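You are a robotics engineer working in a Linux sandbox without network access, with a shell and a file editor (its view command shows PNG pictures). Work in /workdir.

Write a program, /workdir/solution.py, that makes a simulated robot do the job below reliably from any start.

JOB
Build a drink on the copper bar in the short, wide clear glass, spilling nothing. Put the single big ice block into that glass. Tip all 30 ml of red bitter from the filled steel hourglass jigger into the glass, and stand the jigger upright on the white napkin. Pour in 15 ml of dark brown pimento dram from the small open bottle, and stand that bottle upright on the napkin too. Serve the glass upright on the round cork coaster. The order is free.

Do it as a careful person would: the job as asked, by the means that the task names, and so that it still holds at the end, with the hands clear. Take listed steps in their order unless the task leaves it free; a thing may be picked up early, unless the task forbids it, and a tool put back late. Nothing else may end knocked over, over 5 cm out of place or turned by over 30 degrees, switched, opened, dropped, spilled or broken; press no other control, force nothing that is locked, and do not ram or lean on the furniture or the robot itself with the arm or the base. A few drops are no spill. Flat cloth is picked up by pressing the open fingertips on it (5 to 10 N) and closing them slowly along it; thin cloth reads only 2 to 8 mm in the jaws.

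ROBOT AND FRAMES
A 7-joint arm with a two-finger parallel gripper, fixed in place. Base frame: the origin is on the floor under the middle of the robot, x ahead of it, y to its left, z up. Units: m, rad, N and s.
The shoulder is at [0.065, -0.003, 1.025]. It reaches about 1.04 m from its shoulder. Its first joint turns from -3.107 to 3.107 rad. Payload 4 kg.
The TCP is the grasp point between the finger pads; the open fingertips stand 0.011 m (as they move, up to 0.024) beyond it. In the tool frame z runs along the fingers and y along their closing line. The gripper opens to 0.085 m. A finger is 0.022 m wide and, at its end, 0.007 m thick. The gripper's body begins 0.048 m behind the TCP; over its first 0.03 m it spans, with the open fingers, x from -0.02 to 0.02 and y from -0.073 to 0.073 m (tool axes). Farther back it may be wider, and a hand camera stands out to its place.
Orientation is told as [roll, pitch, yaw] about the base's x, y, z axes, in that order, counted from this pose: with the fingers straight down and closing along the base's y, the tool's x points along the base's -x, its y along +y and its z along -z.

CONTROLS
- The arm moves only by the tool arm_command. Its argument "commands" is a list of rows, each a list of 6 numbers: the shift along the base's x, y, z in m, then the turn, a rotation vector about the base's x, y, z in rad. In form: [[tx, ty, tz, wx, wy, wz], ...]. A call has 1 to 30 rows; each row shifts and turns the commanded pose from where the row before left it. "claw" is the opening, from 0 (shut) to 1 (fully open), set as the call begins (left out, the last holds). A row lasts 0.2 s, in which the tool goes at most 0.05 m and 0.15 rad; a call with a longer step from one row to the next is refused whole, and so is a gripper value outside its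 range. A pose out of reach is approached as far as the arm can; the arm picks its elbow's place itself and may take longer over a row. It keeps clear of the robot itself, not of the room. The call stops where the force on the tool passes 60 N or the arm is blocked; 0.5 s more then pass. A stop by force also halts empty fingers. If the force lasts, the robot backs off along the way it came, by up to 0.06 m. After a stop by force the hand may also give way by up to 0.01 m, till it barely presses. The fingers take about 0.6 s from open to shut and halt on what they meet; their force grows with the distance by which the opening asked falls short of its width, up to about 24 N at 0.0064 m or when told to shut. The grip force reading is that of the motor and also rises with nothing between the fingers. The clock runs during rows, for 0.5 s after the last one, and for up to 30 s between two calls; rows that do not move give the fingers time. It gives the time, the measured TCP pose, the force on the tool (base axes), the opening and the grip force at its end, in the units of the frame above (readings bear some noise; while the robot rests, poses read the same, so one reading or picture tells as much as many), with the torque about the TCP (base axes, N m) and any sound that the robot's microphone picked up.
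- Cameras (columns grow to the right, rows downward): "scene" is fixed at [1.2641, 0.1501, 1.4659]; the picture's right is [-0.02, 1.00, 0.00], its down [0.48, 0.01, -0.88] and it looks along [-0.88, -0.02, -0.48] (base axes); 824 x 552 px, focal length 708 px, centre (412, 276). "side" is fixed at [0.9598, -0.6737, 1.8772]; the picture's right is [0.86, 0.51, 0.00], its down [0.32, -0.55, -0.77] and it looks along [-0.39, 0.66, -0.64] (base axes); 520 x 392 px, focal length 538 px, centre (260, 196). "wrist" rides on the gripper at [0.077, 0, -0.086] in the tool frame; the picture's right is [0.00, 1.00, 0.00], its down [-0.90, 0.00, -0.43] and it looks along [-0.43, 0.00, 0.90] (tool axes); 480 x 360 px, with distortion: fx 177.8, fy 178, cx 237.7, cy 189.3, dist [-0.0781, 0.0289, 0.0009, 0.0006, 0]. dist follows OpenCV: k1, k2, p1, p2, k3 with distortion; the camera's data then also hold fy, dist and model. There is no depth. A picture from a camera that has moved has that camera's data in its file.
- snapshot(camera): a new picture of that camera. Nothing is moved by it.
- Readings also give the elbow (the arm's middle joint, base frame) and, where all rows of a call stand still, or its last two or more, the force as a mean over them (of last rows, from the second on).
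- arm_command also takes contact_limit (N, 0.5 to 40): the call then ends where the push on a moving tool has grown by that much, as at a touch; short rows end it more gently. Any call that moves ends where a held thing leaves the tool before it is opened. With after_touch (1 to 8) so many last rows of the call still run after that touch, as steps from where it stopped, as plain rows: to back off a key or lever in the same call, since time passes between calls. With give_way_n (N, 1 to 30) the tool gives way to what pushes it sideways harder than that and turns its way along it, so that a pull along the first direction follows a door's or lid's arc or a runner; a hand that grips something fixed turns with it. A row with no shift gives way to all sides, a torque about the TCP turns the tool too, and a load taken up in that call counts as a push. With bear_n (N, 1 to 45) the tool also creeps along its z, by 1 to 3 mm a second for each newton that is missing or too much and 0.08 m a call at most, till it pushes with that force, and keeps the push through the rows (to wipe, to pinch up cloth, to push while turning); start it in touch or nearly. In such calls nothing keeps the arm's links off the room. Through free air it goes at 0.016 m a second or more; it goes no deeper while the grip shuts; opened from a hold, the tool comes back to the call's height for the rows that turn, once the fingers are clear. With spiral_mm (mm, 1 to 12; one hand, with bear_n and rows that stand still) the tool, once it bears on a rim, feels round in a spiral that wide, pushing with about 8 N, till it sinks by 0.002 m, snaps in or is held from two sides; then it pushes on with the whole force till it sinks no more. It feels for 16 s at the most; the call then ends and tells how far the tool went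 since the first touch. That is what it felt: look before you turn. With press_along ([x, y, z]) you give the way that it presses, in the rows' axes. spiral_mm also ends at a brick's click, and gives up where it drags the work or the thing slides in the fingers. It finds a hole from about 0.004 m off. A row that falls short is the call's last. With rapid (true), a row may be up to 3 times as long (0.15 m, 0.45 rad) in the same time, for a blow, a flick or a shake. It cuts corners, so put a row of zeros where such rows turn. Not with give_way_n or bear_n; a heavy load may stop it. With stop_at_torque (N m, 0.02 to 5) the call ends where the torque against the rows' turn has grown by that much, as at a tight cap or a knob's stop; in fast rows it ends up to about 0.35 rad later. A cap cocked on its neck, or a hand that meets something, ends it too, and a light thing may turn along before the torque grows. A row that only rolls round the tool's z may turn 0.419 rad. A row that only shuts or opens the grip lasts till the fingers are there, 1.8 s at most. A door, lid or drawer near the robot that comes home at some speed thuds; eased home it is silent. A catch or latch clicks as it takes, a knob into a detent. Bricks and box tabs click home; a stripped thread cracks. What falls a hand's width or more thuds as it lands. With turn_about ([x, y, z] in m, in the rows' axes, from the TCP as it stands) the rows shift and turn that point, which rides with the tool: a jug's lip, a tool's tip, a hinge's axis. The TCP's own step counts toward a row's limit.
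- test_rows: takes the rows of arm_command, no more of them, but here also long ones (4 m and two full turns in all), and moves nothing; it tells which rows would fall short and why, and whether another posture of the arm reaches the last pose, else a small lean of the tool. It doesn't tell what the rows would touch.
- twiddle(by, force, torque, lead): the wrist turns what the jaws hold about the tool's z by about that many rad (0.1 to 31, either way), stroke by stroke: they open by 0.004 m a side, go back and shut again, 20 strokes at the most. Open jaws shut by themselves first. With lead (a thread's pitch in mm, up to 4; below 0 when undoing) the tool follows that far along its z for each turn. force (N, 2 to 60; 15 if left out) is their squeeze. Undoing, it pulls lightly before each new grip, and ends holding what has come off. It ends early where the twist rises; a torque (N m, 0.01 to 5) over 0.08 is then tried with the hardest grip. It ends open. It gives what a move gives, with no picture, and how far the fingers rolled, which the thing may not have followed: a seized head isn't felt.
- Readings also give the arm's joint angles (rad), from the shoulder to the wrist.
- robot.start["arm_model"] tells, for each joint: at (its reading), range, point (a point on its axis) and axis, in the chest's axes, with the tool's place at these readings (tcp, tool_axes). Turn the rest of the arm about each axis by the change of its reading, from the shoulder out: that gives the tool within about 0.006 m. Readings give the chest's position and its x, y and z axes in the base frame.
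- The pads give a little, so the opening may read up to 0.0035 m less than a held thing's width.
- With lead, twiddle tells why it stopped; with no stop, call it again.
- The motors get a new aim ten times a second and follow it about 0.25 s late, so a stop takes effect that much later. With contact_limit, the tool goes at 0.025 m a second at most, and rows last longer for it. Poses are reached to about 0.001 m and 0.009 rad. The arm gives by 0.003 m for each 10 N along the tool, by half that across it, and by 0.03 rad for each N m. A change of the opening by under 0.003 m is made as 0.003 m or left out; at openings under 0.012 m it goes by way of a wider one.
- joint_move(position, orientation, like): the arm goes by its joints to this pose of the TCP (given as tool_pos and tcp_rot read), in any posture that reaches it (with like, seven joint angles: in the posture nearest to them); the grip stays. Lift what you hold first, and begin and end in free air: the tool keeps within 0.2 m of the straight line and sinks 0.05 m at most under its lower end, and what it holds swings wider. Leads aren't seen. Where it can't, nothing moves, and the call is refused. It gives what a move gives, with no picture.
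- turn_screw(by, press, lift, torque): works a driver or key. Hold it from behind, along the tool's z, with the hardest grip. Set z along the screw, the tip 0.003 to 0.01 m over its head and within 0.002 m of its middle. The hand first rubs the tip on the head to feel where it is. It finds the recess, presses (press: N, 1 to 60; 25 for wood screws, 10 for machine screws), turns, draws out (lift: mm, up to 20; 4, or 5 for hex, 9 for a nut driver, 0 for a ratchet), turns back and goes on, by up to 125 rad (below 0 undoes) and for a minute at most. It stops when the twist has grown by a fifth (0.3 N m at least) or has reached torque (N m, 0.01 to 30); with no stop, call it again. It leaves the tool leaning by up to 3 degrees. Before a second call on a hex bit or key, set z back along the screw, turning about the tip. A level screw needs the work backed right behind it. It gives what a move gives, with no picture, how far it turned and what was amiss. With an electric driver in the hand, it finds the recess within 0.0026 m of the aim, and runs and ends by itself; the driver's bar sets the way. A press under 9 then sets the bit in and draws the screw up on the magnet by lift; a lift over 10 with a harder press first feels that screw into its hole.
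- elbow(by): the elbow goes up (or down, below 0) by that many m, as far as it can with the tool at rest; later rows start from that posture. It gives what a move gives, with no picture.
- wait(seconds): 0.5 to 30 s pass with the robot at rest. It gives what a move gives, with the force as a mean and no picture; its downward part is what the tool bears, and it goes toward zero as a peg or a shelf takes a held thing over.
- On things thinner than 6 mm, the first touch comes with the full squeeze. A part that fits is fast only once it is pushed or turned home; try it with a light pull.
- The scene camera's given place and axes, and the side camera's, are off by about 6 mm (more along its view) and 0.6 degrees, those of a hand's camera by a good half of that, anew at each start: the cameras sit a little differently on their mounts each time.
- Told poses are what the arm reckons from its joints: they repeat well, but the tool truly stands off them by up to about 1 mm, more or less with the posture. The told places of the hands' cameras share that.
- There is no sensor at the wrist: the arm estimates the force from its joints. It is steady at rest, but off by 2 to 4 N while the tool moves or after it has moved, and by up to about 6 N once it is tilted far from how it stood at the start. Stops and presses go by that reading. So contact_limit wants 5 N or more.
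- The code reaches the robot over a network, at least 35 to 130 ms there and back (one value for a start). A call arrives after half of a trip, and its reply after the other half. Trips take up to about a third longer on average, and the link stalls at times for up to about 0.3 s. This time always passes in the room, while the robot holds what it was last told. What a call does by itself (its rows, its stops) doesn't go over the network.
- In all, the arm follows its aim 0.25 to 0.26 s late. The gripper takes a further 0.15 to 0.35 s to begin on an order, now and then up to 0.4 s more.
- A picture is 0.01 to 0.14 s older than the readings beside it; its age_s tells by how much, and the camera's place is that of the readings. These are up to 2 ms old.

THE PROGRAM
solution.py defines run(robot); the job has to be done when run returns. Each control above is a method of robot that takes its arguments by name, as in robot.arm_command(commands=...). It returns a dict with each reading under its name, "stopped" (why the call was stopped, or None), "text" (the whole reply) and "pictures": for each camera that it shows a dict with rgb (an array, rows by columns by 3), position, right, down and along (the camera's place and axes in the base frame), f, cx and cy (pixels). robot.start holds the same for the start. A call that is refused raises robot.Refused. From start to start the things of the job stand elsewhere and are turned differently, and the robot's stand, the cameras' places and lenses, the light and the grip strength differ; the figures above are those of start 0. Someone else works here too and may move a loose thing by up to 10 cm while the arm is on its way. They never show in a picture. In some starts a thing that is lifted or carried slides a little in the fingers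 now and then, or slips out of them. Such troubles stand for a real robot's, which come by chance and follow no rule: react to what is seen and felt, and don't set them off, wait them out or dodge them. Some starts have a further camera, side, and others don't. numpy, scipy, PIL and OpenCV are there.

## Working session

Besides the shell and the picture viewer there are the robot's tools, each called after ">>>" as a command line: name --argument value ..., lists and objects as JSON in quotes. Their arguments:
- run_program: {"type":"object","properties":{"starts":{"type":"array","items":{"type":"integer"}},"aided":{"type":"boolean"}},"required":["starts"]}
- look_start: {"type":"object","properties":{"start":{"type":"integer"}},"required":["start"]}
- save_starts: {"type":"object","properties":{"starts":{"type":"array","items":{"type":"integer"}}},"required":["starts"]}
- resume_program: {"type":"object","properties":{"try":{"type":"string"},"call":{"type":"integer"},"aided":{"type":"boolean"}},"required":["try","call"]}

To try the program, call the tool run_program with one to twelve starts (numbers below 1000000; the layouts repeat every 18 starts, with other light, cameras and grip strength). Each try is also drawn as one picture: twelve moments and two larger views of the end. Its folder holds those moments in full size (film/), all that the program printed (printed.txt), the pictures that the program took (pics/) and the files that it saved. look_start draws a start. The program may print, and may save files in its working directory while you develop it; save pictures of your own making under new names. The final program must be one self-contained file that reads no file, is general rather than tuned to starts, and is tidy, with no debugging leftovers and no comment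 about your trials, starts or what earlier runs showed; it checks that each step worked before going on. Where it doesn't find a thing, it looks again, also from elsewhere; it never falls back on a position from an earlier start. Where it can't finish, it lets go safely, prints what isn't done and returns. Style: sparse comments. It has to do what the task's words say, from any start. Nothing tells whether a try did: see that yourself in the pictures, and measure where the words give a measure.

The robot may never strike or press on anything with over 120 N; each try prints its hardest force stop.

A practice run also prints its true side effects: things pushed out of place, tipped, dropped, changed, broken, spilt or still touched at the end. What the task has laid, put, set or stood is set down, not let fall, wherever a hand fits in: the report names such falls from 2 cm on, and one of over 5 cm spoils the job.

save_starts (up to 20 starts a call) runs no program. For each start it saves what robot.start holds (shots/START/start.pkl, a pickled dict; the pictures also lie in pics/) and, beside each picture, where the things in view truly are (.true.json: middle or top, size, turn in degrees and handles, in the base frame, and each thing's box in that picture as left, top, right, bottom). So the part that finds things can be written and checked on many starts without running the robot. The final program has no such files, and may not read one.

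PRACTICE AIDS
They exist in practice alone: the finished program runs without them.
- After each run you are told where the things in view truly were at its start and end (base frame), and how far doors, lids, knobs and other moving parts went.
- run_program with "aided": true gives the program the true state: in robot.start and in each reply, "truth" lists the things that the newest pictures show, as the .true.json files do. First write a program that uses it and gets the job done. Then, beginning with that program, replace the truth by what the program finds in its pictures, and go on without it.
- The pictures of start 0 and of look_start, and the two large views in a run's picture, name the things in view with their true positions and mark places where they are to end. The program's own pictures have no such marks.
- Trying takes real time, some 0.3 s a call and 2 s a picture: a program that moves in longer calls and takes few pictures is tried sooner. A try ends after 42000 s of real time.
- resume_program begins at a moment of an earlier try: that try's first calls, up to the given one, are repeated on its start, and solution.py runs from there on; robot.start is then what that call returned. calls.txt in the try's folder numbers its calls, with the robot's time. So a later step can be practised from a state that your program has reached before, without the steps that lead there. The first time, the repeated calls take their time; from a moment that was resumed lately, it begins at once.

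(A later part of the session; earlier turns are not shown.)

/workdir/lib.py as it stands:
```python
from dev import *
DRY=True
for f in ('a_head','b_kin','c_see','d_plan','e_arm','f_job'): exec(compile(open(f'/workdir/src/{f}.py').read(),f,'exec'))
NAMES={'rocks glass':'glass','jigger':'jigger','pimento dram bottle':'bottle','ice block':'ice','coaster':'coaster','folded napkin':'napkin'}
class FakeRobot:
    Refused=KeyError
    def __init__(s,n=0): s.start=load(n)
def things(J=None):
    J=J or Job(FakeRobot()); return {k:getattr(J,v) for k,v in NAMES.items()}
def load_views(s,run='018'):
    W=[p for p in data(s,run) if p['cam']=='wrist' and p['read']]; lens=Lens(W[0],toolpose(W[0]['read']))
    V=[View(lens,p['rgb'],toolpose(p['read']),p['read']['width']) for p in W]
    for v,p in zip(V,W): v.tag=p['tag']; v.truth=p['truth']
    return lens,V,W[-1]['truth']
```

```bash
cd /workdir; cat src/d_plan.py src/e_arm.py
```

```text
# ---------------------------------------------------------------- planning

OPEN = 0.085
CARRY = 0.042
CLEAR = 0.225
COLUMN = [0.06, 0.0, 0.06, 1.1]

# A leg's keys are tool poses. The hand has to keep off its posts, the load (spheres) off load_posts.
Leg = namedtuple("Leg", "keys opening posts load load_posts curve", defaults=(None, None, None))
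Route = namedtuple("Route", "cost hold legs first last")


def outward(point):
    return np.arctan2(point[1] - COLUMN[1], point[0] - COLUMN[0])


@functools.lru_cache(None)
def hand_spheres(opening):
    """The gripper, its cameras and the wrist in the tool frame, as rows of x, y, z and radius."""
    y, ahead = opening / 2, 0.013 * (1 - (opening / OPEN) ** 2)
    side = np.array([(x, y + 0.004, z + ahead, 0.007) for x in (-0.005, 0.005) for z in (0.005, -0.008, -0.021)] + [
        (0, y + 0.008, ahead - 0.04, 0.016), (0, 0.035 + 0.48 * y, -0.065, 0.018), (0, 0.033 + 0.45 * y, -0.09, 0.018),
        (0, 0.014, -0.07, 0.022), (-0.043, 0.008, -0.095, 0.018), (-0.043, 0.008, -0.112, 0.018),
        (0.065, 0.028, -0.155, 0.02)])
    middle = [(0.082, 0, -0.097, 0.019), (0.06, 0, -0.11, 0.018), (0.065, 0, -0.155, 0.02), (0, 0, -0.11, 0.038)]
    wrist = [(0, 0, z, 0.046) for z in (-0.16, -0.2, -0.24, -0.28, -0.32)]
    return np.concatenate([side, side * [1, -1, 1, 1], middle, wrist])


def load_spheres(thing, hold, sag=0.025):
    """A held thing in the tool frame, with room below it in case it slides."""
    profile, around = thing.girth, np.exp(2j * np.pi * np.arange(8) / 8)
    rows = [(c.real, c.imag, z, 0.007) for z in (0.007 - sag, 0.007, thing.height - 0.007)
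            for c in around * (np.interp(z, *profile.T) - 0.006)]
    heights = np.arange(profile[0, 1], thing.height - profile[-1, 1], 0.025)
    rows = np.array(rows + [(0, 0, z, np.interp(z, *profile.T)) for z in heights])
    return np.c_[place(np.linalg.inv(hold), rows[:, :3]), rows[:, 3]]


def gaps(centres, radii, posts):
    """Distance from sets of spheres to each upright cylinder, given as a row of x, y, radius and top."""
    centres, posts = centres.astype(np.float32)[..., None], posts.astype(np.float32)
    side = np.sqrt((centres[..., 0, :] - posts[:, 0]) ** 2 + (centres[..., 1, :] - posts[:, 1]) ** 2) - posts[:, 2]
    over = centres[..., 2, :] - posts[:, 3]
    apart = np.sqrt(np.maximum(side, 0) ** 2 + np.maximum(over, 0) ** 2) + np.minimum(np.maximum(side, over), 0)
    return (apart - np.float32(radii).reshape(-1, 1)).min(-2)


def hand_gap(path, opening, posts):
    hand = hand_spheres(round(opening, 3))
    centres = place(path, hand[:, :3])
    return min(gaps(centres, hand[:, 3], posts).min(), 2 * ((centres[..., 2] - hand[:, 3]).min() - BAR))


def risk(clearance):
    return np.where(clearance > 0.001, np.exp(-np.maximum(clearance, 0) / 0.01), np.inf)


def leg_risk(legs):
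    total = 0
    for leg in legs:
        path = np.concatenate([leg.keys[:1], resample(leg.keys, 0.015, 0.1)])
        clearance = hand_gap(path, leg.opening, leg.posts)
        if leg.load is not None and clearance > 0:
            apart = gaps(place(path, leg.load[:, :3]), leg.load[:, 3], leg.load_posts)
            touching = np.maximum(0, 0.006 - apart[0])
            clearance = min(clearance, (apart + touching).min())
        total += float(risk(clearance))
        if np.isinf(total):
            break
    return total


def safest(options, count):
    """The best few of (cost, legs), with their risk added to the cost."""
    best = []
    for cost, legs in sorted(options, key=first):
        if np.isinf(cost) or len(best) == count and cost >= best[-1][0]:
            break
        best = sorted(best + [(cost + leg_risk(legs), legs)], key=first)[:count]
    return [option for option in best if np.isfinite(option[0])]


def cheapest_way(toll, start, end):
    """The cells of the cheapest way through a grid of tolls."""
    total = np.full(toll.shape, 1e9)
    for _ in range(sum(toll.shape) + 10):
        total[end] = 0
        total = np.minimum(total, ndimage.minimum_filter(total, 3, mode="nearest") + toll)
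    cells, moves = [np.array(start)], lattice(*[(0, 1, -1)] * toll.ndim)
    while total[tuple(cells[-1])] > 0:
        around = np.clip(cells[-1] + moves, 0, np.array(toll.shape) - 1)
        cells.append(around[total[tuple(around.T)].argmin()])
    return np.array(cells)


def clutter_posts(rims):
    """Cylinders round what the rims belong to; a small rim high over a faint wide one is a bottle's cap."""
    score, _, _, radius, height = rims.T
    bodies = rims[(score < 0.42) & (radius > 0.027) & (radius < 0.047) & (height > 0.06) & (height < 0.2)]
    posts = []
    for score, x, y, radius, height in rims:
        body = bodies[norm(bodies[:, 1:3] - [x, y], axis=1) < 0.009, 0].max(initial=0)
        if 0.035 < height < 0.22 and score > 0.2:
            posts.append([x, y, max(radius + 0.002, 0.03 * (height > 0.15)), BAR + height + 0.005])
        elif height >= 0.22 and 0.013 < radius < 0.019 and score + 0.25 * body > 0.175 and (body or score > 0.2):
            posts.append([x, y, 0.044, BAR + height + 0.02])
    return np.array(posts).reshape(-1, 4)


def backed_off(T, grip):
    return shifted(T, grip.rise * UP - grip.reach * T[:3, 2])


def ways_up(T, opening):
    """Key poses that lift the empty hand clear of everything on the bar, with their costs."""
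    hand, out, ways = hand_spheres(round(opening, 3)), outward(T[:2, 3]), []
    for cost, lean, pull in ((0, 0, 0), (0.03, 22, 0), (0.05, 0, 0.08), (0.06, 22, 0.08)):
        top = pose(T[:3, 3] - pull * heading(out), turn(rad(lean) * heading(out - np.pi / 2)) @ T[:3, :3])
        rise = max(0.02, BAR + CLEAR - (place(top, hand[:, :3])[:, 2] - hand[:, 3]).min())
        ways.append((cost, [T, shifted(T, 0.02 * UP), shifted(top, rise * UP)]))
    return ways


def pouring(thing, glass, az, roll, hold, tilt):
    """Tool pose with the thing tilted by degrees towards az, rolled about its axis, and its lip nearing the glass."""
    (height, lip), tilt = thing.profile[-1], rad(tilt)
    upto = min(tilt, np.pi / 2)
    back = thing.spout.back + max(0, thing.spout.stay - height * np.sin(upto) - lip * np.cos(upto))
    z = np.linspace(0, height, 60)
    r = np.interp(z, *thing.profile.T) - lip
    ahead = (z - height) * np.sin(tilt) + r * np.cos(tilt) - back
    above = (z - height) * np.cos(tilt) - r * np.sin(tilt)
    over_rim = glass.at[2, 3] + glass.height + 0.007 - above - 3 * np.maximum(0, -glass.radius - 0.007 - ahead)
    level = max(over_rim.max(), BAR + CARRY - above.min())
    axes = turn(az * UP) @ turn([0, tilt, 0])
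    return pose(np.r_[glass.xy, level] - heading(az) * back - axes @ [lip, 0, height], axes @ turn(roll * UP)) @ hold


class Planner:
    """Chooses among ways of moving by their clearance and by the arm's freedom along them."""

    def __init__(self, chain, things):
        self.chain, self.things = chain, things
        self.clutter = np.zeros((0, 4))

    def posts(self, *spare):
        standing = [thing for thing in self.things if thing not in spare and thing.at is not None]
        return np.concatenate([self.clutter, [COLUMN]] + [thing.posts(thing.at) for thing in standing])

    def forearm_gap(self, Q):
        points = self.chain.forward(Q.reshape(-1, 7))[1]
        centres = np.stack([points[:, 5] + part * (points[:, 3] - points[:, 5]) for part in (0.17, 0.34)], 1)
        return gaps(centres, 0.05, self.posts()).reshape(Q.shape[:-2] + (-1,)).min(-1)

    def joint_gap(self, a, b, opening):
        Q = np.linspace(a, b, 25)
        return min(hand_gap(self.chain.forward(Q)[0], opening, self.posts()), self.forearm_gap(Q))

    def followed(self, trials):
        """Of routes with further legs, those that the arm can follow, the best first."""
        if not trials:
            return []
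        paths = [resample([key for leg in legs for key in leg.keys], 0.04, 0.15) for _, legs in trials]
        Q, freedom = self.chain.follow(np.array([route.last for route, _ in trials]), paths)
        extra = np.where(freedom > 0.03, 0.6 * np.exp(-np.abs(freedom) / 0.07), np.inf) + risk(self.forearm_gap(Q))
        return sorted([route._replace(cost=route.cost + more, legs=route.legs + legs, last=q[-1])
                       for (route, legs), more, q in zip(trials, extra, Q) if np.isfinite(more)], key=first)

    def begun(self, errands, hold):
        """Routes through the errands, given as (cost, legs), from each posture that serves."""
        if not errands:
            return []
        index, postures = self.chain.postures([legs[0].keys[0] for _, legs in errands])
        return self.followed([(Route(errands[i][0], hold, [], q, q), errands[i][1]) for i, q in zip(index, postures)])

    def carry(self, thing, hold, start, goal):
        """A leg and its cost that take a held thing between two tool poses: low, and round things if it can."""
        def raised(T):
            return shifted(T, max(0, BAR + CARRY - (T @ np.linalg.inv(hold))[2, 3]) * UP)

        load, posts = load_spheres(thing, hold), self.posts(thing)
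        near = gaps(place(start, load[:, :3]), load[:, 3], posts)
        away = np.r_[start[:2, 3] - posts[near.argmin(), :2], 0]
        loose = shifted(start, 0.008 * UP + away / norm(away) * np.clip(0.012 - near.min(), 0, 0.012))
        line = np.concatenate([[raised(loose)], resample([raised(loose), raised(goal)], 0.02, 0.1, parts=3)])
        aside = np.cross(UP, goal[:3, 3] - start[:3, 3] + 1e-6)
        bulge, rise = np.meshgrid(span(0.175, 0.025), np.arange(0, 0.19, 0.025), indexing="ij")
        shifts = bulge[..., None] * aside / norm(aside) + rise[..., None] * UP
        spheres = np.concatenate([hand_spheres(thing.grip.width), load])
        close = posts[norm(posts[:, None, :2] - line[:, :2, 3], axis=-1).min(1) < 0.45]
        clearance = gaps(place(line, spheres[:, :3])[:, None, None] + shifts[:, :, None], spheres[:, 3], close).min(-1)
        stretch = norm(place(line, self.chain.wrist[None])[:, None] + shifts - self.chain.points[1], axis=-1)
        toll = (0.02 + 0.5 * np.exp(-np.maximum(clearance, -0.03) / 0.012) + 0.5 * rise + 0.02 * (rise > 0) + 0.05 * np.abs(bulge)
                + 30 * np.maximum(0, np.maximum(0.265 - stretch, stretch - 0.715)))
        middle = len(bulge) // 2
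        cells = cheapest_way(toll, (0, middle, 0), (len(line) - 1, middle, 0))
        along = ndimage.gaussian_filter1d(cells[:, 0] * 1.0, 0.8, mode="nearest")
        smooth = ndimage.gaussian_filter1d(shifts[cells[:, 1], cells[:, 2]], 0.8, axis=0, mode="nearest")
        keys = [shifted(line[int(i)], shift + (i % 1) * (line[1, :3, 3] - line[0, :3, 3])) for i, shift in zip(along, smooth)]
        for key, i in zip(keys, along):
            key[:3, :3] = turn((i % 1) * difference(line[0], line[1])[3:]) @ key[:3, :3]
        leg = Leg([start, loose, line[0], *keys[1:-1], line[-1], goal], thing.grip.width, posts, load, posts)
        top = smooth[:, 2].max()
        return leg_risk([leg]) + 3 * top + 0.2 * (top > 0.005) + 0.01 * len(cells), leg

    def onward(self, thing, routes, stages):
        """The best of the routes after all stages; a stage lists errands for a hold, and the thing is carried to them."""
        known = {}
        for breadth in (8, 24):
            reached = varied(routes, 2 * breadth)
            for stage in stages:
                trials = []
                for route in reached:
                    tool, key = route.legs[-1].keys[-1], (stage, route.hold.tobytes())
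                    if key not in known:
                        known[key] = varied(self.begun(stage(route.hold), route.hold), 999, 1)
                    ways = [difference(tool, errand.legs[0].keys[0]) for errand in known[key]]
                    costs = [errand.cost + 0.05 * norm(way[3:]) + 0.1 * norm(way[:3]) for errand, way in zip(known[key], ways)]
                    for i in np.argsort(costs)[:breadth]:
                        legs = known[key][i].legs
                        trip = (tool.tobytes(), legs[0].keys[0].tobytes())
                        if trip not in known:
                            known[trip] = self.carry(thing, route.hold, tool, legs[0].keys[0])
                        cost, carry = known[trip]
                        trials += [(route._replace(cost=route.cost + costs[i] + cost), [carry] + legs)] * int(np.isfinite(cost))
                reached = varied(self.followed(trials), 2 * breadth)
            if reached:
                return reached[0]
        return None

    def pick_up(self, thing, stages):
        """A route from high up: a leg down to the thing, one that puts the fingers round it, and the stages."""
        grip, routes, posts, others = thing.grip, [], self.posts(), self.posts(thing)
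        for cost, hold in thing.holds():
            errands = []
            for yaw in thing.yaws(thing.at, 48):
                grasp = nudged(thing.at, [0, 0, yaw])[0] @ hold
                before = backed_off(grasp, grip)
                errands += safest([(cost + more, [Leg(keys[::-1], grip.opening, posts), Leg([before, grasp], grip.opening, others)])
                                   for more, keys in ways_up(before, grip.opening)], 4)
            routes += [route._replace(cost=route.cost + 0.3 * (route.first[5] < 0)) for route in self.begun(errands, hold)]
        return self.onward(thing, sorted(routes, key=first), stages)

    def standing(self, thing, spots):
        """A stage that stands the thing on one of the spots, given as (cost, foot), and lifts the hand off."""
        def errands(hold):
            grip, others, found = thing.grip, self.posts(thing), []
            for cost, foot in spots:
                for yaw in thing.yaws(pose(foot), 12):
                    goal = pose(foot, turn(yaw * UP)) @ hold
                    back = backed_off(goal, grip)
                    down = Leg([shifted(goal, (CARRY - 0.006) * UP), goal], grip.release, others, load_spheres(thing, hold), others)
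                    posts = np.concatenate([others, thing.posts(pose(foot))])
                    cost_down = cost + leg_risk([down, Leg([goal, back], grip.release, others)])
                    ups = [(cost_down + more, [Leg(keys, grip.release, posts)]) for more, keys in ways_up(back, grip.release)]
                    found += [(total, [down] + up) for total, up in safest(ups, 2)]
            return found

        return errands

    def tipping(self, thing, glass):
        """A stage that tilts the thing over the glass and back."""
        def errands(hold):
            posts, far, load, found = self.posts(thing), self.posts(thing, glass), load_spheres(thing, hold), []
            for cost, roll in thing.spout.rolls:
                for hand in outward(glass.xy) + rad(span(120, 7.5)):
                    curve = functools.partial(pouring, thing, glass, hand - rad(roll), rad(roll))
                    keys = [curve(hold, tilt) for tilt in np.linspace(thing.spout.least, thing.spout.most, 8)]
                    leg = Leg(keys, thing.grip.width, posts, load, far, curve)
                    found += [(total, [leg._replace(keys=keys + keys[-2::-1])]) for total, _ in safest([(cost, [leg])], 1)]
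            return found

        return errands

    def sinking(self, thing, glass):
        """A stage that lifts the thing over the glass and sinks it as far as the fingers fit in."""
        def errands(hold):
            grip, posts, far, found = thing.grip, self.posts(thing), self.posts(thing, glass), []
            for yaw in outward(glass.xy) + rad(span(165, 30)):
                over = pose(glass.at[:3, 3] + (glass.height + 0.032) * UP, turn(yaw * UP)) @ hold
                goal = shifted(over, -(grip.height + 0.032 - 0.02) * UP)
                out = backed_off(goal, grip)
                up = safest([(more, [Leg(keys, grip.release, posts)]) for more, keys in ways_up(out, grip.release)[::3]], 2)
                for side in rad(span(150, 60)):
                    beside = shifted(over, 0.09 * heading(side))
                    low = shifted(beside, (BAR + CARRY - glass.at[2, 3] - glass.height - 0.032) * UP)
                    legs = [Leg([low, beside, over], grip.width, posts, load_spheres(thing, hold), posts),
                            Leg([over, goal], grip.release, far)]
                    cost = leg_risk(legs)
                    found += [(cost + more, legs + leg) for more, leg in up if np.isfinite(cost)]
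            return found

        return errands


def varied(routes, count, each=2):
    """The first routes, with only a few for any one pair of poses at which their last legs begin and end."""
    seen, kept = Counter(), []
    for route in routes:
        key = route.legs[-1].keys[0].tobytes() + route.legs[-1].keys[-1].tobytes() + route.legs[0].keys[-1].tobytes()
        seen[key] += 1
        if seen[key] <= each and len(kept) < count:
            kept.append(route)
    return kept


# ---------------------------------------------------------------- the arm

DOWN = np.diag([-1.0, 1.0, -1.0])


class Mishap(Exception):
    """A step did not go as planned; things names what has to be looked for again."""

    def __init__(self, what, *things):
        super().__init__(what)
        self.things = things


class Arm:
    def __init__(self, robot):
        self.robot, self.chain = robot, Chain(robot.start)
        self.read(robot.start)
        self.aimed = self.tool
        self.lens = Lens(robot.start["pictures"]["wrist"], self.tool)

    def read(self, reply):
        self.tool = pose(reply["tool_pos"], Rotation.from_euler("xyz", reply["tcp_rot"]).as_matrix() @ DOWN)
        self.q, self.width = np.array(reply["joint angles"]), reply["width"]
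        return reply.get("stopped")

    def send(self, poses, still=0, **options):
        """One call through the poses; returns why it ended early, if it did."""
        path = np.array([self.aimed, *poses])
        rows = difference(path[:-1], path[1:]).tolist() if len(path) > 1 else []
        stopped = self.read(self.robot.arm_command(commands=rows + [[0.0] * 6] * still, **options))
        miss = difference(path[-1], self.tool)
        if not stopped and (norm(miss[:3]) > 0.012 or norm(miss[3:]) > 0.08):
            stopped = "the arm fell short"
        self.aimed = self.tool if stopped else path[-1]
        return stopped

    def rows(self, poses, still=0, **options):
        stopped = self.send(poses, still, **options)
        if stopped:
            raise Mishap(stopped)

    def glide(self, keys, step=0.03, swing=0.1, **options):
        """Moves through the key poses, easing in and out of each call."""
        path = resample([self.aimed, *keys], step / 2, swing / 2)
        for part in np.array_split(path, len(path) // 46 + 1):
            self.rows(resample([self.aimed, *part], step, swing, ease=2), **options)

    def swing(self, goal, like):
        """A move by the joints; False if it is refused."""
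        orientation = Rotation.from_matrix(goal[:3, :3] @ DOWN).as_euler("xyz")
        try:
            reply = self.robot.joint_move(position=goal[:3, 3].tolist(), orientation=orientation.tolist(), like=like.tolist())
        except self.robot.Refused:
            return False
        stopped = self.read(reply)
        self.aimed = self.tool if stopped else goal
        if stopped:
            raise Mishap(stopped)
        self.rows([], 1)
        return True

    def grip(self, opening):
        self.send([], 3, claw=min(1.0, opening / OPEN))

    def look(self):
        return View(self.lens, self.robot.snapshot(camera="wrist")["pictures"]["wrist"]["rgb"], self.tool, self.width)
```

```bash
cd /workdir; cat src/f_job.py
```

```text
# ---------------------------------------------------------------- the job

# pitches and rolls are (cost, degrees). The fingers' last way to the thing is reach along them and rise down.
Grip = namedtuple("Grip", "height back pitches opening release reach rise width")
# The lip stays back from the glass's middle; stay keeps the foot away while the thing is still upright.
Spout = namedtuple("Spout", "back stay rolls least most")


def polar(r, az, z, pitch, aside=0):
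    return pose(np.r_[COLUMN[:2], BAR + z] + r * heading(rad(az)), aim(rad(az + aside), rad(pitch)))


HIGH_VIEWS = ([polar(0.335, az, 0.395, 28) for az in (65, 45, 22, 0, -22, -45)]
              + [polar(0.505, az, 0.385, 24) for az in (-35, -17, 0, 17, 35, 52)]
              + [polar(0.685, az, 0.395, 42) for az in (42, 28, 10, -10, -30)]
              + [polar(0.425, az, 0.385, 50, -70) for az in (-30, -5, 20)]
              + [polar(0.425, az, 0.385, 50, 70) for az in (45, 20, -5)])
LOW_VIEWS = ([polar(0.365, az, 0.265, 25) for az in (-22, 0, 22, 45)]
             + [polar(0.565, az, 0.255, 14) for az in (25, 5, -15)]
             + [polar(0.485, az, 0.255, 0, 120) for az in (-10, 10, 30)]
             + [polar(0.485, az, 0.255, 0, -120) for az in (30, 10, -10)])


def views_round(xy):
    out = outward(xy)
    pitch = np.interp(norm(xy - COLUMN[:2]), (0.45, 0.7), (15, 38))
    return [pose(np.r_[xy, BAR + 0.265] + ahead * heading(out) + aside * heading(out + np.pi / 2), aim(out, rad(pitch)))
            for ahead, aside in ((-0.11, 0), (-0.05, 0.1), (0.03, 0.04), (0.0, -0.03), (-0.05, -0.1))]


def disc(at, radius, z):
    points = lattice(span(radius, 0.001), span(radius, 0.001), [z])
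    return place(at, points[norm(points[:, :2], axis=1) <= radius])


def redness(colour):
    return 1 - colour[1] / max(colour[0], 1)


class Job:
    def __init__(self, robot):
        self.arm = Arm(robot)
        self.coaster = Thing("coaster", [(0, 50), (6, 50)], 0.3)
        self.napkin = Thing("napkin", [(0, 100), (6, 100)], 0.25, square=True)
        self.glass = Thing("glass", [(0, 37), (83, 38.5)], 0.16, rim=37.2, lines=True,
                           grip=Grip(0.06, 0, ((0, 0), (0.15, 15)), OPEN, OPEN, 0.02, 0.03, 0.075))
        self.bottle = Thing("bottle", [(0, 41), (97, 41), (110, 38), (120, 33), (130, 26), (140, 19), (150, 14), (156, 13), (190, 13)],
                            0.22, rim=12, sides=True, grip=Grip(0.068, 0.004, ((0, 77), (0.25, 70)), OPEN, OPEN, 0.02, 0.075, 0.079),
                            spout=Spout(-0.006, 0.186, ((0, -42), (0, 42)), 28, 98))
        self.jigger = Thing("jigger", [(0, 19), (48, 10.5), (123, 20.5)], 0.22, sides=True,
                            grip=Grip(0.05, 0, ((0, 56), (0.05, 66)), 0.065, 0.065, 0.035, 0.02, 0.023),
                            spout=Spout(0.012, 0.072, ((0, 0), (0.03, -45), (0.03, 45), (0.08, -90), (0.08, 90)), 0, 108))
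        self.ice = Thing("ice block", [(0, 23), (62, 23)], 0.3, square=True, sides=True,
                         grip=Grip(0.058, 0, ((0, 0), (0.2, 10), (0.6, 20)), 0.07, 0.05, 0.0, 0.05, 0.045))
        self.things = [self.coaster, self.napkin, self.glass, self.bottle, self.jigger, self.ice]
        self.planner = Planner(self.arm.chain, self.things[2:])
        self.held = self.hold = self.cork = None
        self.poured = set()

    # ------------------------------------------------------------ where things are

    def stands_on(self, thing, base, at=None):
        at = thing.at if at is None else at
        if at is None or base.at is None:
            return False
        local = np.abs(place(np.linalg.inv(base.at), at[None, :3, 3])[0, :2])
        return (local.max() if base.square else norm(local)) < base.radius - thing.profile[0, 1] - 0.003

    def level(self, thing, at):
        """The height of what is under a thing at this pose."""
        if thing is self.ice and self.stands_on(thing, self.glass, at):
            return self.glass.at[2, 3] + GLASS_FLOOR
        flats = [base for base in (self.coaster, self.napkin) if thing.grip and self.stands_on(thing, base, at)]
        return BAR + sum(base.height for base in flats[:1])

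    def likeness(self, thing, at, views):
        """A weight for the colour at a pose: glass and coaster are light, the filled jigger is red inside."""
        if thing is self.jigger and thing not in self.poured:
            points, weigh = disc(at, 0.008, 0.1), lambda colour: (redness(colour) - 0.15) / 0.25
        elif thing in (self.glass, self.coaster) and not self.poured:
            points, weigh = disc(at, 0.025, thing.height / 3), lambda colour: (colour[0] - 50) / 100
        else:
            return 1
        steep = sorted(views, key=lambda view: norm(view.camera[:2, 3] - at[:2, 3]) / (view.camera[2, 3] - points[0, 2]))
        colours = [colour for colour in (view.colour(points) for view in steep[:8]) if colour is not None]
        return np.clip(weigh(np.median(colours[:4], 0)), 0.5, 1) if colours else 0.5

    def seek(self, thing, views, patch):
        """Sets the thing's pose from several views, or None if it isn't in the patch."""
        def rank(candidate):
            score, at = candidate
            stays = thing.at is not None and norm(at[:2, 3] - thing.xy) < 0.01
            return score * self.likeness(thing, at, views) * (1 + 0.3 * stays)

        feet = [BAR] if not thing.grip else [BAR, BAR + 0.006] + [BAR + 0.006 + GLASS_FLOOR] * (thing is self.ice)
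        found = [candidate for foot in feet for candidate in patch.candidates(views, thing, foot)]
        score, at = max(((rank(candidate), candidate[1]) for candidate in found), key=first, default=(0, None))
        if score > thing.least:
            at[2, 3] = self.level(thing, at)
            thing.at = refined([view for view in views if norm(view.camera[:2, 3] - at[:2, 3]) < 0.25] or views, thing, at)
        else:
            thing.at = None

    def looks_from(self, poses):
        return [self.arm.look() for goal in poses if self.swing(goal)]

    def survey(self):
        """Looks over the whole bar, from high up and then, where there is room, from lower down."""
        bar, flats = Patch([0.18, -0.72], [1.0, 0.72]), [self.coaster, self.napkin]
        views = []
        for poses in (HIGH_VIEWS, LOW_VIEWS):
            views += self.looks_from(poses)
            for thing in flats:
                self.seek(thing, views, bar)
            calibrate(self.arm.lens, views, [thing for thing in flats if thing.at is not None])
            for view in views:
                view.fields = {}
            rims = bar.rims(views)
            self.planner.clutter = clutter_posts(rims)
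        for thing in self.things[2:]:
            self.seek(thing, views, bar)
        for thing in self.things:
            if thing.at is not None:
                rims = rims[~thing.explains(rims)]
        self.planner.clutter = clutter_posts(rims)

    def locate(self, *things):
        """Looks for the things round where they were, and over the whole bar if one isn't there."""
        views, places = [], []
        for thing in things:
            if thing.at is not None:
                if all(norm(thing.xy - xy) > 0.08 for xy in places):
                    views += self.looks_from(views_round(thing.xy))
                    places.append(thing.xy)
                if views:
                    self.seek(thing, views, Patch(thing.xy - thing.radius - 0.16, thing.xy + thing.radius + 0.16))
        if any(thing.at is None for thing in things):
            self.survey()

    def past_load(self, view):
        if self.held not in (None, self.glass):
            view.hide(self.held, view.tool @ np.linalg.inv(self.hold))
        return view

    def look(self):
        return self.past_load(self.arm.look())

    def in_sight(self, thing, tool):
        """The part of the thing's top edge that a picture from this pose would show."""
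        view = self.past_load(View(self.arm.lens, None, tool, self.arm.width))
        return sample(view.free, drawn(view, thing, thing.at[None], False)[0]).mean()

    def confirm(self, thing):
        """Checks in one picture that the thing is still at its place, and corrects that a little."""
        view = self.look()
        poses = nudged(thing.at, lattice(span(0.006, 0.001), span(0.006, 0.001), rad(span(4 * thing.square, 1))))
        score, seen = agreement(view, thing, poses, True)
        best = score.argmax()
        if seen[best] > 0.18:
            if score[best] < (thing.least + 0.05) * min(1, seen[best] / 0.4):
                raise Mishap(f"the {thing.name} is not where it was", thing)
            if seen[best] > 0.6:
                thing.at = refined([view], thing, poses[best], True)

    # ------------------------------------------------------------ moves

    def swing(self, goal, like=None):
        """Takes the empty hand to a high pose by a clear way; False if there is none."""
        arm, planner = self.arm, self.planner

        def direct(goal, like):
            postures = arm.chain.postures([goal])[1] if like is None else like[None]
            costs = 0.2 * np.abs(postures - arm.q).sum(1) - 3 * np.minimum(arm.chain.slack(postures), 0.3) + 3 * (postures[:, 5] < 0)
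            return any(planner.joint_gap(arm.q, q, arm.width) > 0.015 and arm.swing(goal, q) for q in postures[np.argsort(costs)])

        if hand_gap(goal[None], arm.width, planner.posts()) < 0.015:
            return False
        if like is None and not len(arm.chain.postures([goal])[1]):
            return False
        return direct(goal, like) or any(direct(polar(0.42, np.degrees(outward(T[:2, 3])), 0.42, 35), None) and direct(goal, like)
                                         for T in (arm.tool, goal))

    def check_hold(self):
        if not -0.007 < self.arm.width - self.held.grip.width < 0.005:
            raise Mishap(f"the {self.held.name} is not in the hand as it should be")

    def take(self, thing, *stages):
        """Picks the thing up, and returns the legs that remain."""
        route = self.planner.pick_up(thing, stages)
        if not route or not self.swing(route.legs[0].keys[0], route.first):
            raise Mishap(f"there is no clear way for the {thing.name}", *self.things)
        (top, near, before), (_, grasp) = (np.linalg.inv(thing.at) @ np.array(leg.keys) for leg in route.legs[:2])
        self.arm.grip(thing.grip.opening)
        self.confirm(thing)
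        for keys in (resample([top, near], 9, 9, parts=2)[:1], [near, before]):
            self.arm.glide(thing.at @ keys)
            self.confirm(thing)
        self.arm.glide(thing.at @ [before], 0.01)
        self.held, self.hold = thing, route.hold
        self.arm.glide(thing.at @ [grasp], 0.006, contact_limit=10)
        self.arm.grip(0)
        self.check_hold()
        return route.legs[2:]

    def carry(self, keys, towards):
        """Carries the held thing, and checks what it goes towards as late as that is well in sight."""
        sights = [min(self.in_sight(towards, key), 0.4) for key in keys]
        last = len(keys) - np.argmax(sights[::-1])
        for part in filter(len, (keys[:last], keys[last:])):
            self.arm.glide(part, 0.025, 0.08)
            self.check_hold()
            self.confirm(towards)

    def lower(self, goal, limit):
        """Lowers the held thing until it bears; a touch above the expected height is tried once more."""
        arm = self.arm
        arm.glide([pose(np.r_[goal[:2, 3], arm.aimed[2, 3]], goal[:3, :3])], 0.01)
        for _ in range(6):
            before = arm.tool[2, 3]
            stopped = arm.send(resample([arm.aimed, shifted(goal, -0.004 * UP)], 0.004, 0.1)[:30], contact_limit=limit)
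            self.check_hold()
            if stopped and "left the tool" in stopped:
                raise Mishap(stopped)
            if arm.tool[2, 3] < goal[2, 3] + 0.003 or stopped and before - arm.tool[2, 3] < 0.003:
                break
        if arm.tool[2, 3] > goal[2, 3] + 0.03:
            raise Mishap(f"something is in the way of the {self.held.name}", *self.things)

    def set_down(self, goal, up):
        """Sets the held thing down, lets go, takes the way up and checks that the thing stands."""
        arm, thing = self.arm, self.held
        self.lower(goal, 6)
        arm.grip(thing.grip.release)
        thing.at, self.held = goal @ np.linalg.inv(self.hold), None
        thing.at[2, 3] = self.level(thing, thing.at)
        arm.glide([backed_off(arm.aimed, thing.grip)], 0.012)
        arm.glide(up.keys[1:])
        self.confirm(thing)

    def stand(self, base, planned, carry, down, up):
        self.carry(carry.keys, base)
        self.set_down(shifted(down.keys[-1], np.r_[base.xy - planned, 0]), up)

    def let_go(self):
        """Stands what is still held where it came from, or else where it is, and lifts the hand clear."""
        arm, thing = self.arm, self.held
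        if thing and abs(arm.width - thing.grip.width) < 0.007:
            here = Route(0, self.hold, [Leg([arm.aimed], arm.width, None)], arm.q, arm.q)
            route = self.planner.onward(thing, [here], [self.planner.standing(thing, [(0, thing.at[:3, 3])])])
            try:
                if route:
                    arm.glide(route.legs[1].keys, 0.025, 0.08)
                    return self.set_down(route.legs[2].keys[-1], route.legs[3])
                at = arm.aimed @ np.linalg.inv(self.hold)
                self.lower(shifted(arm.aimed, (self.level(thing, at) - at[2, 3]) * UP), 6)
            except Mishap as mishap:
                print(f"While letting go: {mishap}.")
        if self.held:
            thing.at = pose(np.r_[(arm.tool @ np.linalg.inv(self.hold))[:2, 3], BAR], thing.at[:3, :3])
            arm.grip(thing.grip.release)
            arm.send(resample([arm.aimed, backed_off(arm.aimed, thing.grip)], 0.01, 0.1))
            self.held = None
        posts = self.planner.posts()
        ways = [(cost, [Leg(keys, arm.width, posts)]) for cost, keys in ways_up(arm.aimed, arm.width)]
        routes = self.planner.followed([(Route(cost, None, [], arm.q, arm.q), legs) for cost, legs in safest(ways, 4) or ways])
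        arm.send(resample((routes[0].legs if routes else ways[0][1])[0].keys, 0.025, 0.1, ease=2)[:30])
        arm.grip(OPEN)

    # ------------------------------------------------------------ steps

    def serve(self):
        planned = self.coaster.xy
        legs = self.take(self.glass, self.planner.standing(self.glass, [(0, np.r_[planned, BAR + self.coaster.height])]))
        self.stand(self.coaster, planned, *legs)

    def empty(self, thing, pour):
        """Pours from the thing, unless that is done, and stands it on the napkin."""
        napkin, planned = self.napkin, self.napkin.xy
        reach = napkin.radius - thing.profile[0, 1] - 0.018
        feet = place(napkin.at, lattice(span(reach, reach), span(reach, reach), [napkin.height]))
        ranges = norm(feet[:, :2] - COLUMN[:2], axis=1)
        off_middle = norm(feet[:, :2] - napkin.xy, axis=1)
        costs = 2 * (ranges.max() - ranges) if thing is self.bottle else 0.5 * off_middle
        stages = [self.planner.tipping(thing, self.glass)] * (thing not in self.poured)
        legs = self.take(thing, *stages, self.planner.standing(thing, list(zip(costs, feet))))
        if stages:
            self.carry(legs[0].keys, self.glass)
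            try:
                pour(legs[1].curve)
            finally:
                self.tilt(legs[1].curve, thing.spout.least)
        self.stand(napkin, planned, *legs[-3:])

    def tilt(self, curve, end, swing=0.1):
        start = np.degrees(np.arccos(min(1, (self.arm.aimed @ np.linalg.inv(self.hold))[2, 2])))
        self.arm.glide([curve(self.hold, tilt) for tilt in np.linspace(start, end, 24)], 0.03, swing)
        self.check_hold()

    def bitter_left(self):
        inside = shifted(self.arm.tool @ np.linalg.inv(self.hold), 0)
        return redness(self.arm.look().colour(disc(inside, 0.004, 0.1) + 0.008 * inside[:3, 0]))

    def tip_bitter(self, curve):
        self.bitter_left()
        self.tilt(curve, 35, 0.07)
        self.confirm(self.glass)
        self.tilt(curve, self.jigger.spout.most, 0.07)
        self.arm.rows([], 6)
        self.tilt(curve, 0)
        self.bitter_left()
        self.poured.add(self.jigger)

    def floor_tones(self):
        """Log colours of the cork seen through the glass's floor, without the glare."""
        view = self.look()
        uv = view.project(disc(self.glass.at, 0.03, GLASS_FLOOR))
        colours = sample(view.rgb, uv)[sample(view.free, uv) > 0.99]
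        return np.log(colours[colours.min(1) < 200] + 4.0)

    def covered(self):
        """The part of the glass's floor that is under dram: redder than the cork, or, once closed, darker."""
        red, green, _ = (self.floor_tones() - self.cork).T
        return max(np.mean(green - red < -0.13), np.mean(green < -0.36) - 0.15)

    def trickle(self, curve, tilt):
        """Tilts on by small steps, smaller once it runs, until the floor looks nearly covered enough."""
        seen, rested = [0, self.covered()], 0
        while seen[-1] < 0.6 and np.mean(seen[-2:]) < 0.42:
            running = max(seen) > 0.06
            if running and rested < 4:
                self.arm.rows([], 1)
                rested += 1
            elif tilt < self.bottle.spout.most:
                tilt, rested = tilt + (0.4 if running else max(0.6, (87 - tilt) / 4)), 0
                self.arm.rows([curve(self.hold, tilt)])
            else:
                raise Mishap("the dram does not run")
            seen.append(self.covered())
        return tilt

    def measure_dram(self, curve):
        """Pours by the part of the glass's floor that is covered, seen whole with the bottle tilted back."""
        def inspect():
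            self.tilt(curve, 68)
            return np.mean([self.arm.rows([], 1) or self.covered() for _ in range(3)])

        self.tilt(curve, 45, 0.08)
        self.confirm(self.glass)
        if self.cork is None:
            self.tilt(curve, 68, 0.08)
            self.cork, covered = np.median(self.floor_tones(), 0), 0
        else:
            covered = inspect()
        if covered < 0.42:
            self.tilt(curve, 76, 0.05)
            tilt = self.trickle(curve, 76)
            covered = inspect()
            for _ in range(8):
                if covered > 0.45:
                    break
                self.tilt(curve, tilt - 4, 0.05)
                self.tilt(curve, tilt, 0.017)
                for _ in range(int((0.53 - covered) / 0.07)):
                    self.arm.rows([], 1)
                    if self.covered() > 0.6:
                        break
                before, covered = covered, inspect()
                tilt += 0.4 * (covered < before + 0.05)
        if covered < 0.42:
            raise Mishap("too little dram came")
        self.poured.add(self.bottle)

    def add_ice(self):
        glass, planned = self.glass, self.glass.xy
        carry, over, sink, up = self.take(self.ice, self.planner.sinking(self.ice, glass))
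        self.carry(carry.keys + over.keys, glass)
        self.set_down(shifted(sink.keys[-1], np.r_[glass.xy - planned, 0]), up)

    def open_steps(self):
        """What is still to do, as its wording, the things it needs and the step."""
        steps = [("the glass on the coaster", self.glass, self.coaster, True, self.serve),
                 ("15 ml of dram in the glass and its bottle on the napkin", self.bottle, self.napkin, self.bottle in self.poured,
                  lambda: self.empty(self.bottle, self.measure_dram)),
                 ("the red bitter in the glass and the jigger on the napkin", self.jigger, self.napkin, self.jigger in self.poured,
                  lambda: self.empty(self.jigger, self.tip_bitter)),
                 ("the ice block in the glass", self.ice, self.glass, True, self.add_ice)]
        return [(words, (base, self.glass, thing), step) for words, thing, base, poured, step in steps
                if not (poured and self.stands_on(thing, base))]

    def run(self):
        failures, doubtful, checked = Counter(), (), False
        while max(failures.values(), default=0) < 6:
            words = "looking"
            try:
                steps = self.open_steps()
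                if doubtful:
                    self.locate(*doubtful)
                    doubtful = ()
                elif steps:
                    (words, needs, step), checked = steps[0], False
                    missing = [thing for thing in needs if thing.at is None]
                    if missing:
                        failures[words] += 1
                        doubtful = missing
                    else:
                        step()
                elif checked:
                    break
                else:
                    doubtful, checked = self.things, True
            except (Mishap, self.arm.robot.Refused) as mishap:
                print(f"At {words}: {mishap}.")
                failures[words] += 1
                doubtful = [thing for thing in self.things if thing is self.held or thing in getattr(mishap, "things", ())]
                self.let_go()
        undone = [words for words, _, _ in self.open_steps()]
        print("Not done: " + "; ".join(undone) + "." if undone else "The drink is built and served.")


def run(robot):
    Job(robot).run()
```

```bash
cd /workdir; cat exp/wrap.py exp/dry.py; cat kp.py; cat g7.py; cat t10.py
```

```text
# ================================================================ development wrapper
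import builtins, pickle, time, traceback, os
np.set_printoptions(precision=3, suppress=True, linewidth=200)
_log = open('log.txt', 'w'); T0 = time.time(); TR = {}; CUR = {'t': 0, 'n': 0}; KEEP = []
NAMES = {'glass': 'rocks glass', 'jigger': 'jigger', 'bottle': 'pimento dram bottle', 'ice block': 'ice block', 'coaster': 'coaster', 'napkin': 'folded napkin'}
def log(*a): builtins.print('[%d %.1f %d]' % (CUR['n'], CUR['t'], time.time() - T0), *a, file=_log, flush=True)
def print(*a): log('PRINT', *a); builtins.print(*a)
class Spy:
    def __init__(s, robot): s.robot = robot; s.start = robot.start; s.Refused = robot.Refused; s.note(s.start)
    def note(s, r):
        CUR['t'] = r.get('t', CUR['t']); job = CUR.get('job')
        for t in r.get('truth') or []:
            if 'centre' in t and [u['name'] for u in r['truth'] if 'centre' in u].count(t['name']) == 1 and t['name'] not in ('ice cube', 'dropper cap') and 'dropper' not in t['name']:
                old = TR.get(t['name'])
                if old and norm(np.array(old['centre']) - t['centre']) > 0.004 and not (job and job.held and NAMES[job.held.name] == t['name']):
                    log('TRUTH moved', t['name'], old['centre'], '->', t['centre'], 'tilt', t.get('tilt'), 'last seen', old['when'], 'tcp', job.arm.tool[:3, 3] if job else None)
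                TR[t['name']] = dict(t, when=CUR['t'], n=CUR['n'])
        extra = [l for l in r.get('text', '').split('\n') if 'sound' in l.lower() or 'heard' in l.lower()]
        if r.get('stopped') or extra: log('STOP', (r.get('stopped') or '').replace('the force on the tool changed by as much as was asked', 'touch')[:70].split(';')[0], extra, r.get('tool_pos'), r.get('force'), r.get('width'))
    def __getattr__(s, name):
        def call(**k):
            CUR['n'] += 1
            try: r = getattr(s.robot, name)(**k)
            except s.Refused as e: log('REFUSED', name, e, np.round(k.get('like', 0), 2), CUR['job'].arm.q.round(2)); raise
            s.note(r); return r
        return call
def err(th):
    t = TR.get(NAMES[th.name])
    if th.at is None: return th.name[:3] + ' None'
    return th.name[:3] + ' %s' % (np.round((th.xy - t['centre'][:2]) * 1e3, 1) if t else th.xy)
def patch(cls, name):
    def deco(f):
        old = getattr(cls, name); setattr(cls, name, lambda self, *a, **k: f(old, self, *a, **k))
    return deco
def keep(job, view, tag):
    KEEP.append(dict(rgb=cv2.imencode('.png', view.rgb)[1], tool=view.tool, width=job.arm.width, tag=tag, n=CUR['n'], t=CUR['t'], mount=job.arm.lens.mount, held=job.held and job.held.name, hold=job.hold,
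                     at={t.name: t.at for t in job.things}, truth={k: TR[k] for k in NAMES.values() if k in TR}))
@patch(Job, 'look')
def _(old, job):
    v = CUR['view'] = old(job); keep(job, v, 'look'); th = job.held; t = th and TR.get(NAMES[th.name])
    if t and t['n'] == CUR['n']:
        at = job.arm.tool @ np.linalg.inv(job.hold); d = place(np.linalg.inv(at), np.array([t['centre']]))[0] - [0, 0, th.height / 2]
        dt = t['tilt'] - np.degrees(np.arccos(min(1, at[2, 2])))
        if norm(d) > 0.003 or abs(dt) > 2: log('INHAND', th.name, np.round(d * 1e3, 1), 'dtilt %.0f' % dt, 'w', job.arm.width)
    return v
@patch(Job, 'confirm')
def _(old, job, th):
    e0, at = err(th), th.at
    try: return old(job, th)
    finally:
        KEEP[-1]['tag'] = 'confirm ' + th.name
        sc, seen = agreement(CUR['view'], th, nudged(at, lattice(span(.006, .001), span(.006, .001), rad(span(4 * th.square, 1)))), True)
        log('confirm %s %.2f seen %.2f' % (th.name, sc.max(), seen[sc.argmax()]), e0[4:], '->', err(th)[4:], 'held' if job.held else '', 'z %.3f' % (job.arm.tool[2, 3] - BAR))
@patch(Job, 'covered')
def _(old, job):
    c = old(job); KEEP[-1]['tag'] = 'covered'; log('covered %.2f at %.1f' % (c, np.degrees(np.arccos((job.arm.aimed @ np.linalg.inv(job.hold))[2, 2])))); return c
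@patch(Job, 'bitter_left')
def _(old, job):
    job.look(); KEEP[-1]['tag'] = 'bitter'; c = old(job); log('bitter', c); return c
@patch(Job, 'survey')
def _(old, job): old(job); log('survey', *[err(t) for t in job.things], len(job.planner.clutter)); pickle.dump((job.planner.clutter, {t.name: t.at for t in job.things}), open('survey.pkl', 'wb'))
@patch(Job, 'seek')
def _(old, job, th, views, patch_):
    old(job, th, views, patch_)
    if len(views) < 22 or th.grip:
        C = patch_.candidates(views, th, th.at[2, 3] if th.at is not None else BAR)
        log('seek', err(th), len(views), ['%.2f*%.2f' % (s, job.likeness(th, a, views)) for s, a in C[:3]])
@patch(Planner, 'pick_up')
def _(old, pl, th, stages):
    t0 = time.time(); r = old(pl, th, stages); log('PLAN', th.name, r and '%.2f' % r.cost, r and [round(leg_risk([l]), 2) for l in r.legs], r and r.first, '%.1fs' % (time.time() - t0)); CUR['route'] = r; return r
@patch(Job, 'take')
def _(old, job, th, *st):
    r = old(job, th, *st); log('took', th.name, job.arm.width); return r
@patch(Job, 'lower')
def _(old, job, goal, limit):
    try: old(job, goal, limit)
    finally: log('lowered to %.1f' % ((job.arm.tool[2, 3] - goal[2, 3]) * 1e3), 'w', job.arm.width)
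@patch(Job, 'set_down')
def _(old, job, goal, up):
    old(job, goal, up); log('set down; q off plan by %.2f' % np.abs(job.arm.q - CUR['route'].last).max())
def run(robot):
    try:
        job = CUR['job'] = Job(Spy(robot)); job.run()
    except Exception: log(traceback.format_exc()); raise
    finally: pickle.dump(KEEP, open('keep.pkl', 'wb')); log('END')
def _dry_bitter(self, curve):
    self.bitter_left(); self.tilt(curve, 35, 0.07); self.confirm(self.glass); self.poured.add(self.jigger)
def _dry_dram(self, curve):
    self.tilt(curve, 45, 0.08); self.confirm(self.glass); self.tilt(curve, 62, 0.08); self.cork = np.median(self.floor_tones(), 0); self.covered(); self.poured.add(self.bottle)
Job.tip_bitter = _dry_bitter; Job.measure_dram = _dry_dram
from lib import *
import glob
J0=Job(FakeRobot()); TH={t.name:t for t in J0.things}
TN={'glass': 'rocks glass', 'jigger': 'jigger', 'bottle': 'pimento dram bottle', 'ice block': 'ice block', 'coaster': 'coaster', 'napkin': 'folded napkin'}
_L={}
def frames(run,s):
    K=pickle.load(open(f'runs/{run}_start{s}/keep.pkl','rb'))
    c=json.load(open(sorted(glob.glob(f'runs/{run}_start{s}/pics/*wrist.json'))[0])); c['rgb']=np.zeros((360,480,3),np.uint8)
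    lens=Lens(c,np.eye(4))
    for k in K:
        lens.mount=k['mount']; v=View(lens,cv2.imdecode(k['rgb'],1),k['tool'],k['width']); v.k=k; yield v
def past(v):
    if v.k['held'] not in (None,'glass'): v.hide(TH[v.k['held']],v.tool@np.linalg.inv(v.k['hold']))
    return v
def show(v,outl,label=''):
    im=(v.rgb*(0.45+0.55*v.free[...,None])).astype(np.uint8)
    for th,at,col in outl:
        for p in drawn(v,th,at[None],True)[0][0]:
            if np.abs(p).max()<2000: cv2.circle(im,tuple(np.round(p).astype(int)),1,col,-1)
    cv2.putText(im,label,(2,352),0,0.5,(0,255,0)); return im
from kp import *
def slid(hold,x):
    x=np.atleast_2d(x); at=np.linalg.inv(hold); out=np.tile(at,(len(x),1,1))
    out[:,:3,3]+=x[:,:3]@at[:3,:3].T
    R=np.tile(np.eye(4),(len(x),1,1)); R[:,:3,:3]=turn(x[:,3:]*[0,1,0])
    return R@out
RUNS=[('019',0),('019',2)]+[('021',s) for s in (1,3,4,5,6,7,8,9,11,12,13)]
if __name__=='__main__':
  name='ice block'; th=TH[name]
  X=lattice([0],[0],np.arange(-0.014,0.007,0.002),rad(span(9,1.5)))
  for run,s in RUNS:
    o=[]
    for v in frames(run,s):
        k=v.k; t=k['truth'].get(TN[name])
        if k['tag']=='confirm ice block' and t['centre'][2]<.98 and len(o)<3:
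            R=turn(np.arctan2(v.tool[1,0],v.tool[0,0])*UP); loc=lambda d:((np.r_[d[:2],0]@R)[:2]*1e3).round(1)
            o.append('%.2f %.2f %s %s'%(agreement(v,th,k['at'][name][None],False)[0][0],agreement(v,th,k['at'][name][None],True)[0][0],*[loc(refined([v],th,k['at'][name],sd)[:3,3]-t['centre']) for sd in (False,True)]))
        if k['held']!=name or t['n']!=k['n']: continue
        P=v.tool@slid(k['hold'],X); sc,seen=agreement(v,th,P,True); i=(sc-0.002*norm(X/[1,1,.002,rad(1.5)],axis=1)).argmax()
        x=X[i]+settle([(v,th)],lambda x:[drawn(v,th,v.tool@slid(k['hold'],X[i]+x),True)],np.array([.002,.001,.004,.05]),(4,2))
        at=v.tool@slid(k['hold'],x)[0]; a0=v.tool@np.linalg.inv(k['hold'])
        d0=place(np.linalg.inv(a0),np.array([t['centre']]))[0]-[0,0,th.height/2]; d=place(np.linalg.inv(at),np.array([t['centre']]))[0]-[0,0,th.height/2]
        o.append('H %.2f x%s t%.1f(%d) d0%s d%s'%(sc[i],(x[:3]*1e3).round(1),np.degrees(x[3]),t['tilt'],(d0*1e3).round(1),(d*1e3).round(1)))
    print(s,' | '.join(o[:3])); print('    ',o[-1])
from lib import *
out=pickle.load(open('rims.pkl','rb'))
def why(l,off):
    path=np.concatenate([l.keys[:1],resample(l.keys,.015,.1)]); o=[]
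    for nm,S,P in (('H',hand_spheres(round(l.opening,3)),l.posts),('L',l.load,l.load_posts)):
        if S is None: continue
        g=gaps(place(path,S[:,:3]),S[:,3],P); i,j=np.unravel_index(g.argmin(),g.shape); o.append((g.min(),'%s%d@%d%%(%d,%d)'%(nm,g.min()*1e3,100*i/len(path),*((P[j,:2]-off)*1e3))))
    return min(o)[1] if min(o)[0]<.016 else '-'
def describe(J,th,r,t0,off):
    if r is None: print('  ',th.name,'NONE',round(time.time()-t0,1)); return
    g=r.legs[1].keys[-1]; az=lambda T:round(np.degrees(np.arctan2(T[1,0]+T[1,2],T[0,0]+T[0,2])))
    print('  ',th.name[:6],'%.2f'%r.cost,'p',round(np.degrees(np.arccos(min(1,-g[2,2])))),'az',az(g),*[why(l,off) for l in r.legs],
      'h',[round(float(max((k@np.linalg.inv(r.hold))[2,3] for k in l.keys)-BAR),3) for l in r.legs[2:] if l.load is not None and len(l.keys)>5 and not l.curve],[(round(np.degrees(l.curve.args[2])),round(np.degrees(l.curve.args[3]))) for l in r.legs if l.curve],'end',az(r.legs[-2].keys[-1]),round(time.time()-t0,1))
class Done(Exception): pass
for s in [int(a) for a in sys.argv[1:]] or out:
    a,b,tr=out[s]; J=Job(FakeRobot()); TH=things(J)
    for n,t in TH.items():
        t.at=pose(np.r_[tr[n]['centre'][:2],BAR],turn(rad(tr[n]['yaw'])*UP) if t.square else np.eye(3)); b=b[~t.explains(b)]
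    J.planner.clutter=clutter_posts(b); off=np.array(tr['mixing tin']['centre'][:2])-[.378,.046]
    print(s,*['%s %d,%d'%(t.name[:3],*((t.xy-off)*1e3)) for t in J.things])
    def take(th,*stages):
        t0=time.time(); r=J.planner.pick_up(th,stages); describe(J,th,r,t0,off)
        if r: th.at=r.legs[-2].keys[-1]@np.linalg.inv(r.hold)
        raise Done
    J.take=take
    for w,needs,step in J.open_steps():
        try: step()
        except Done: pass
```

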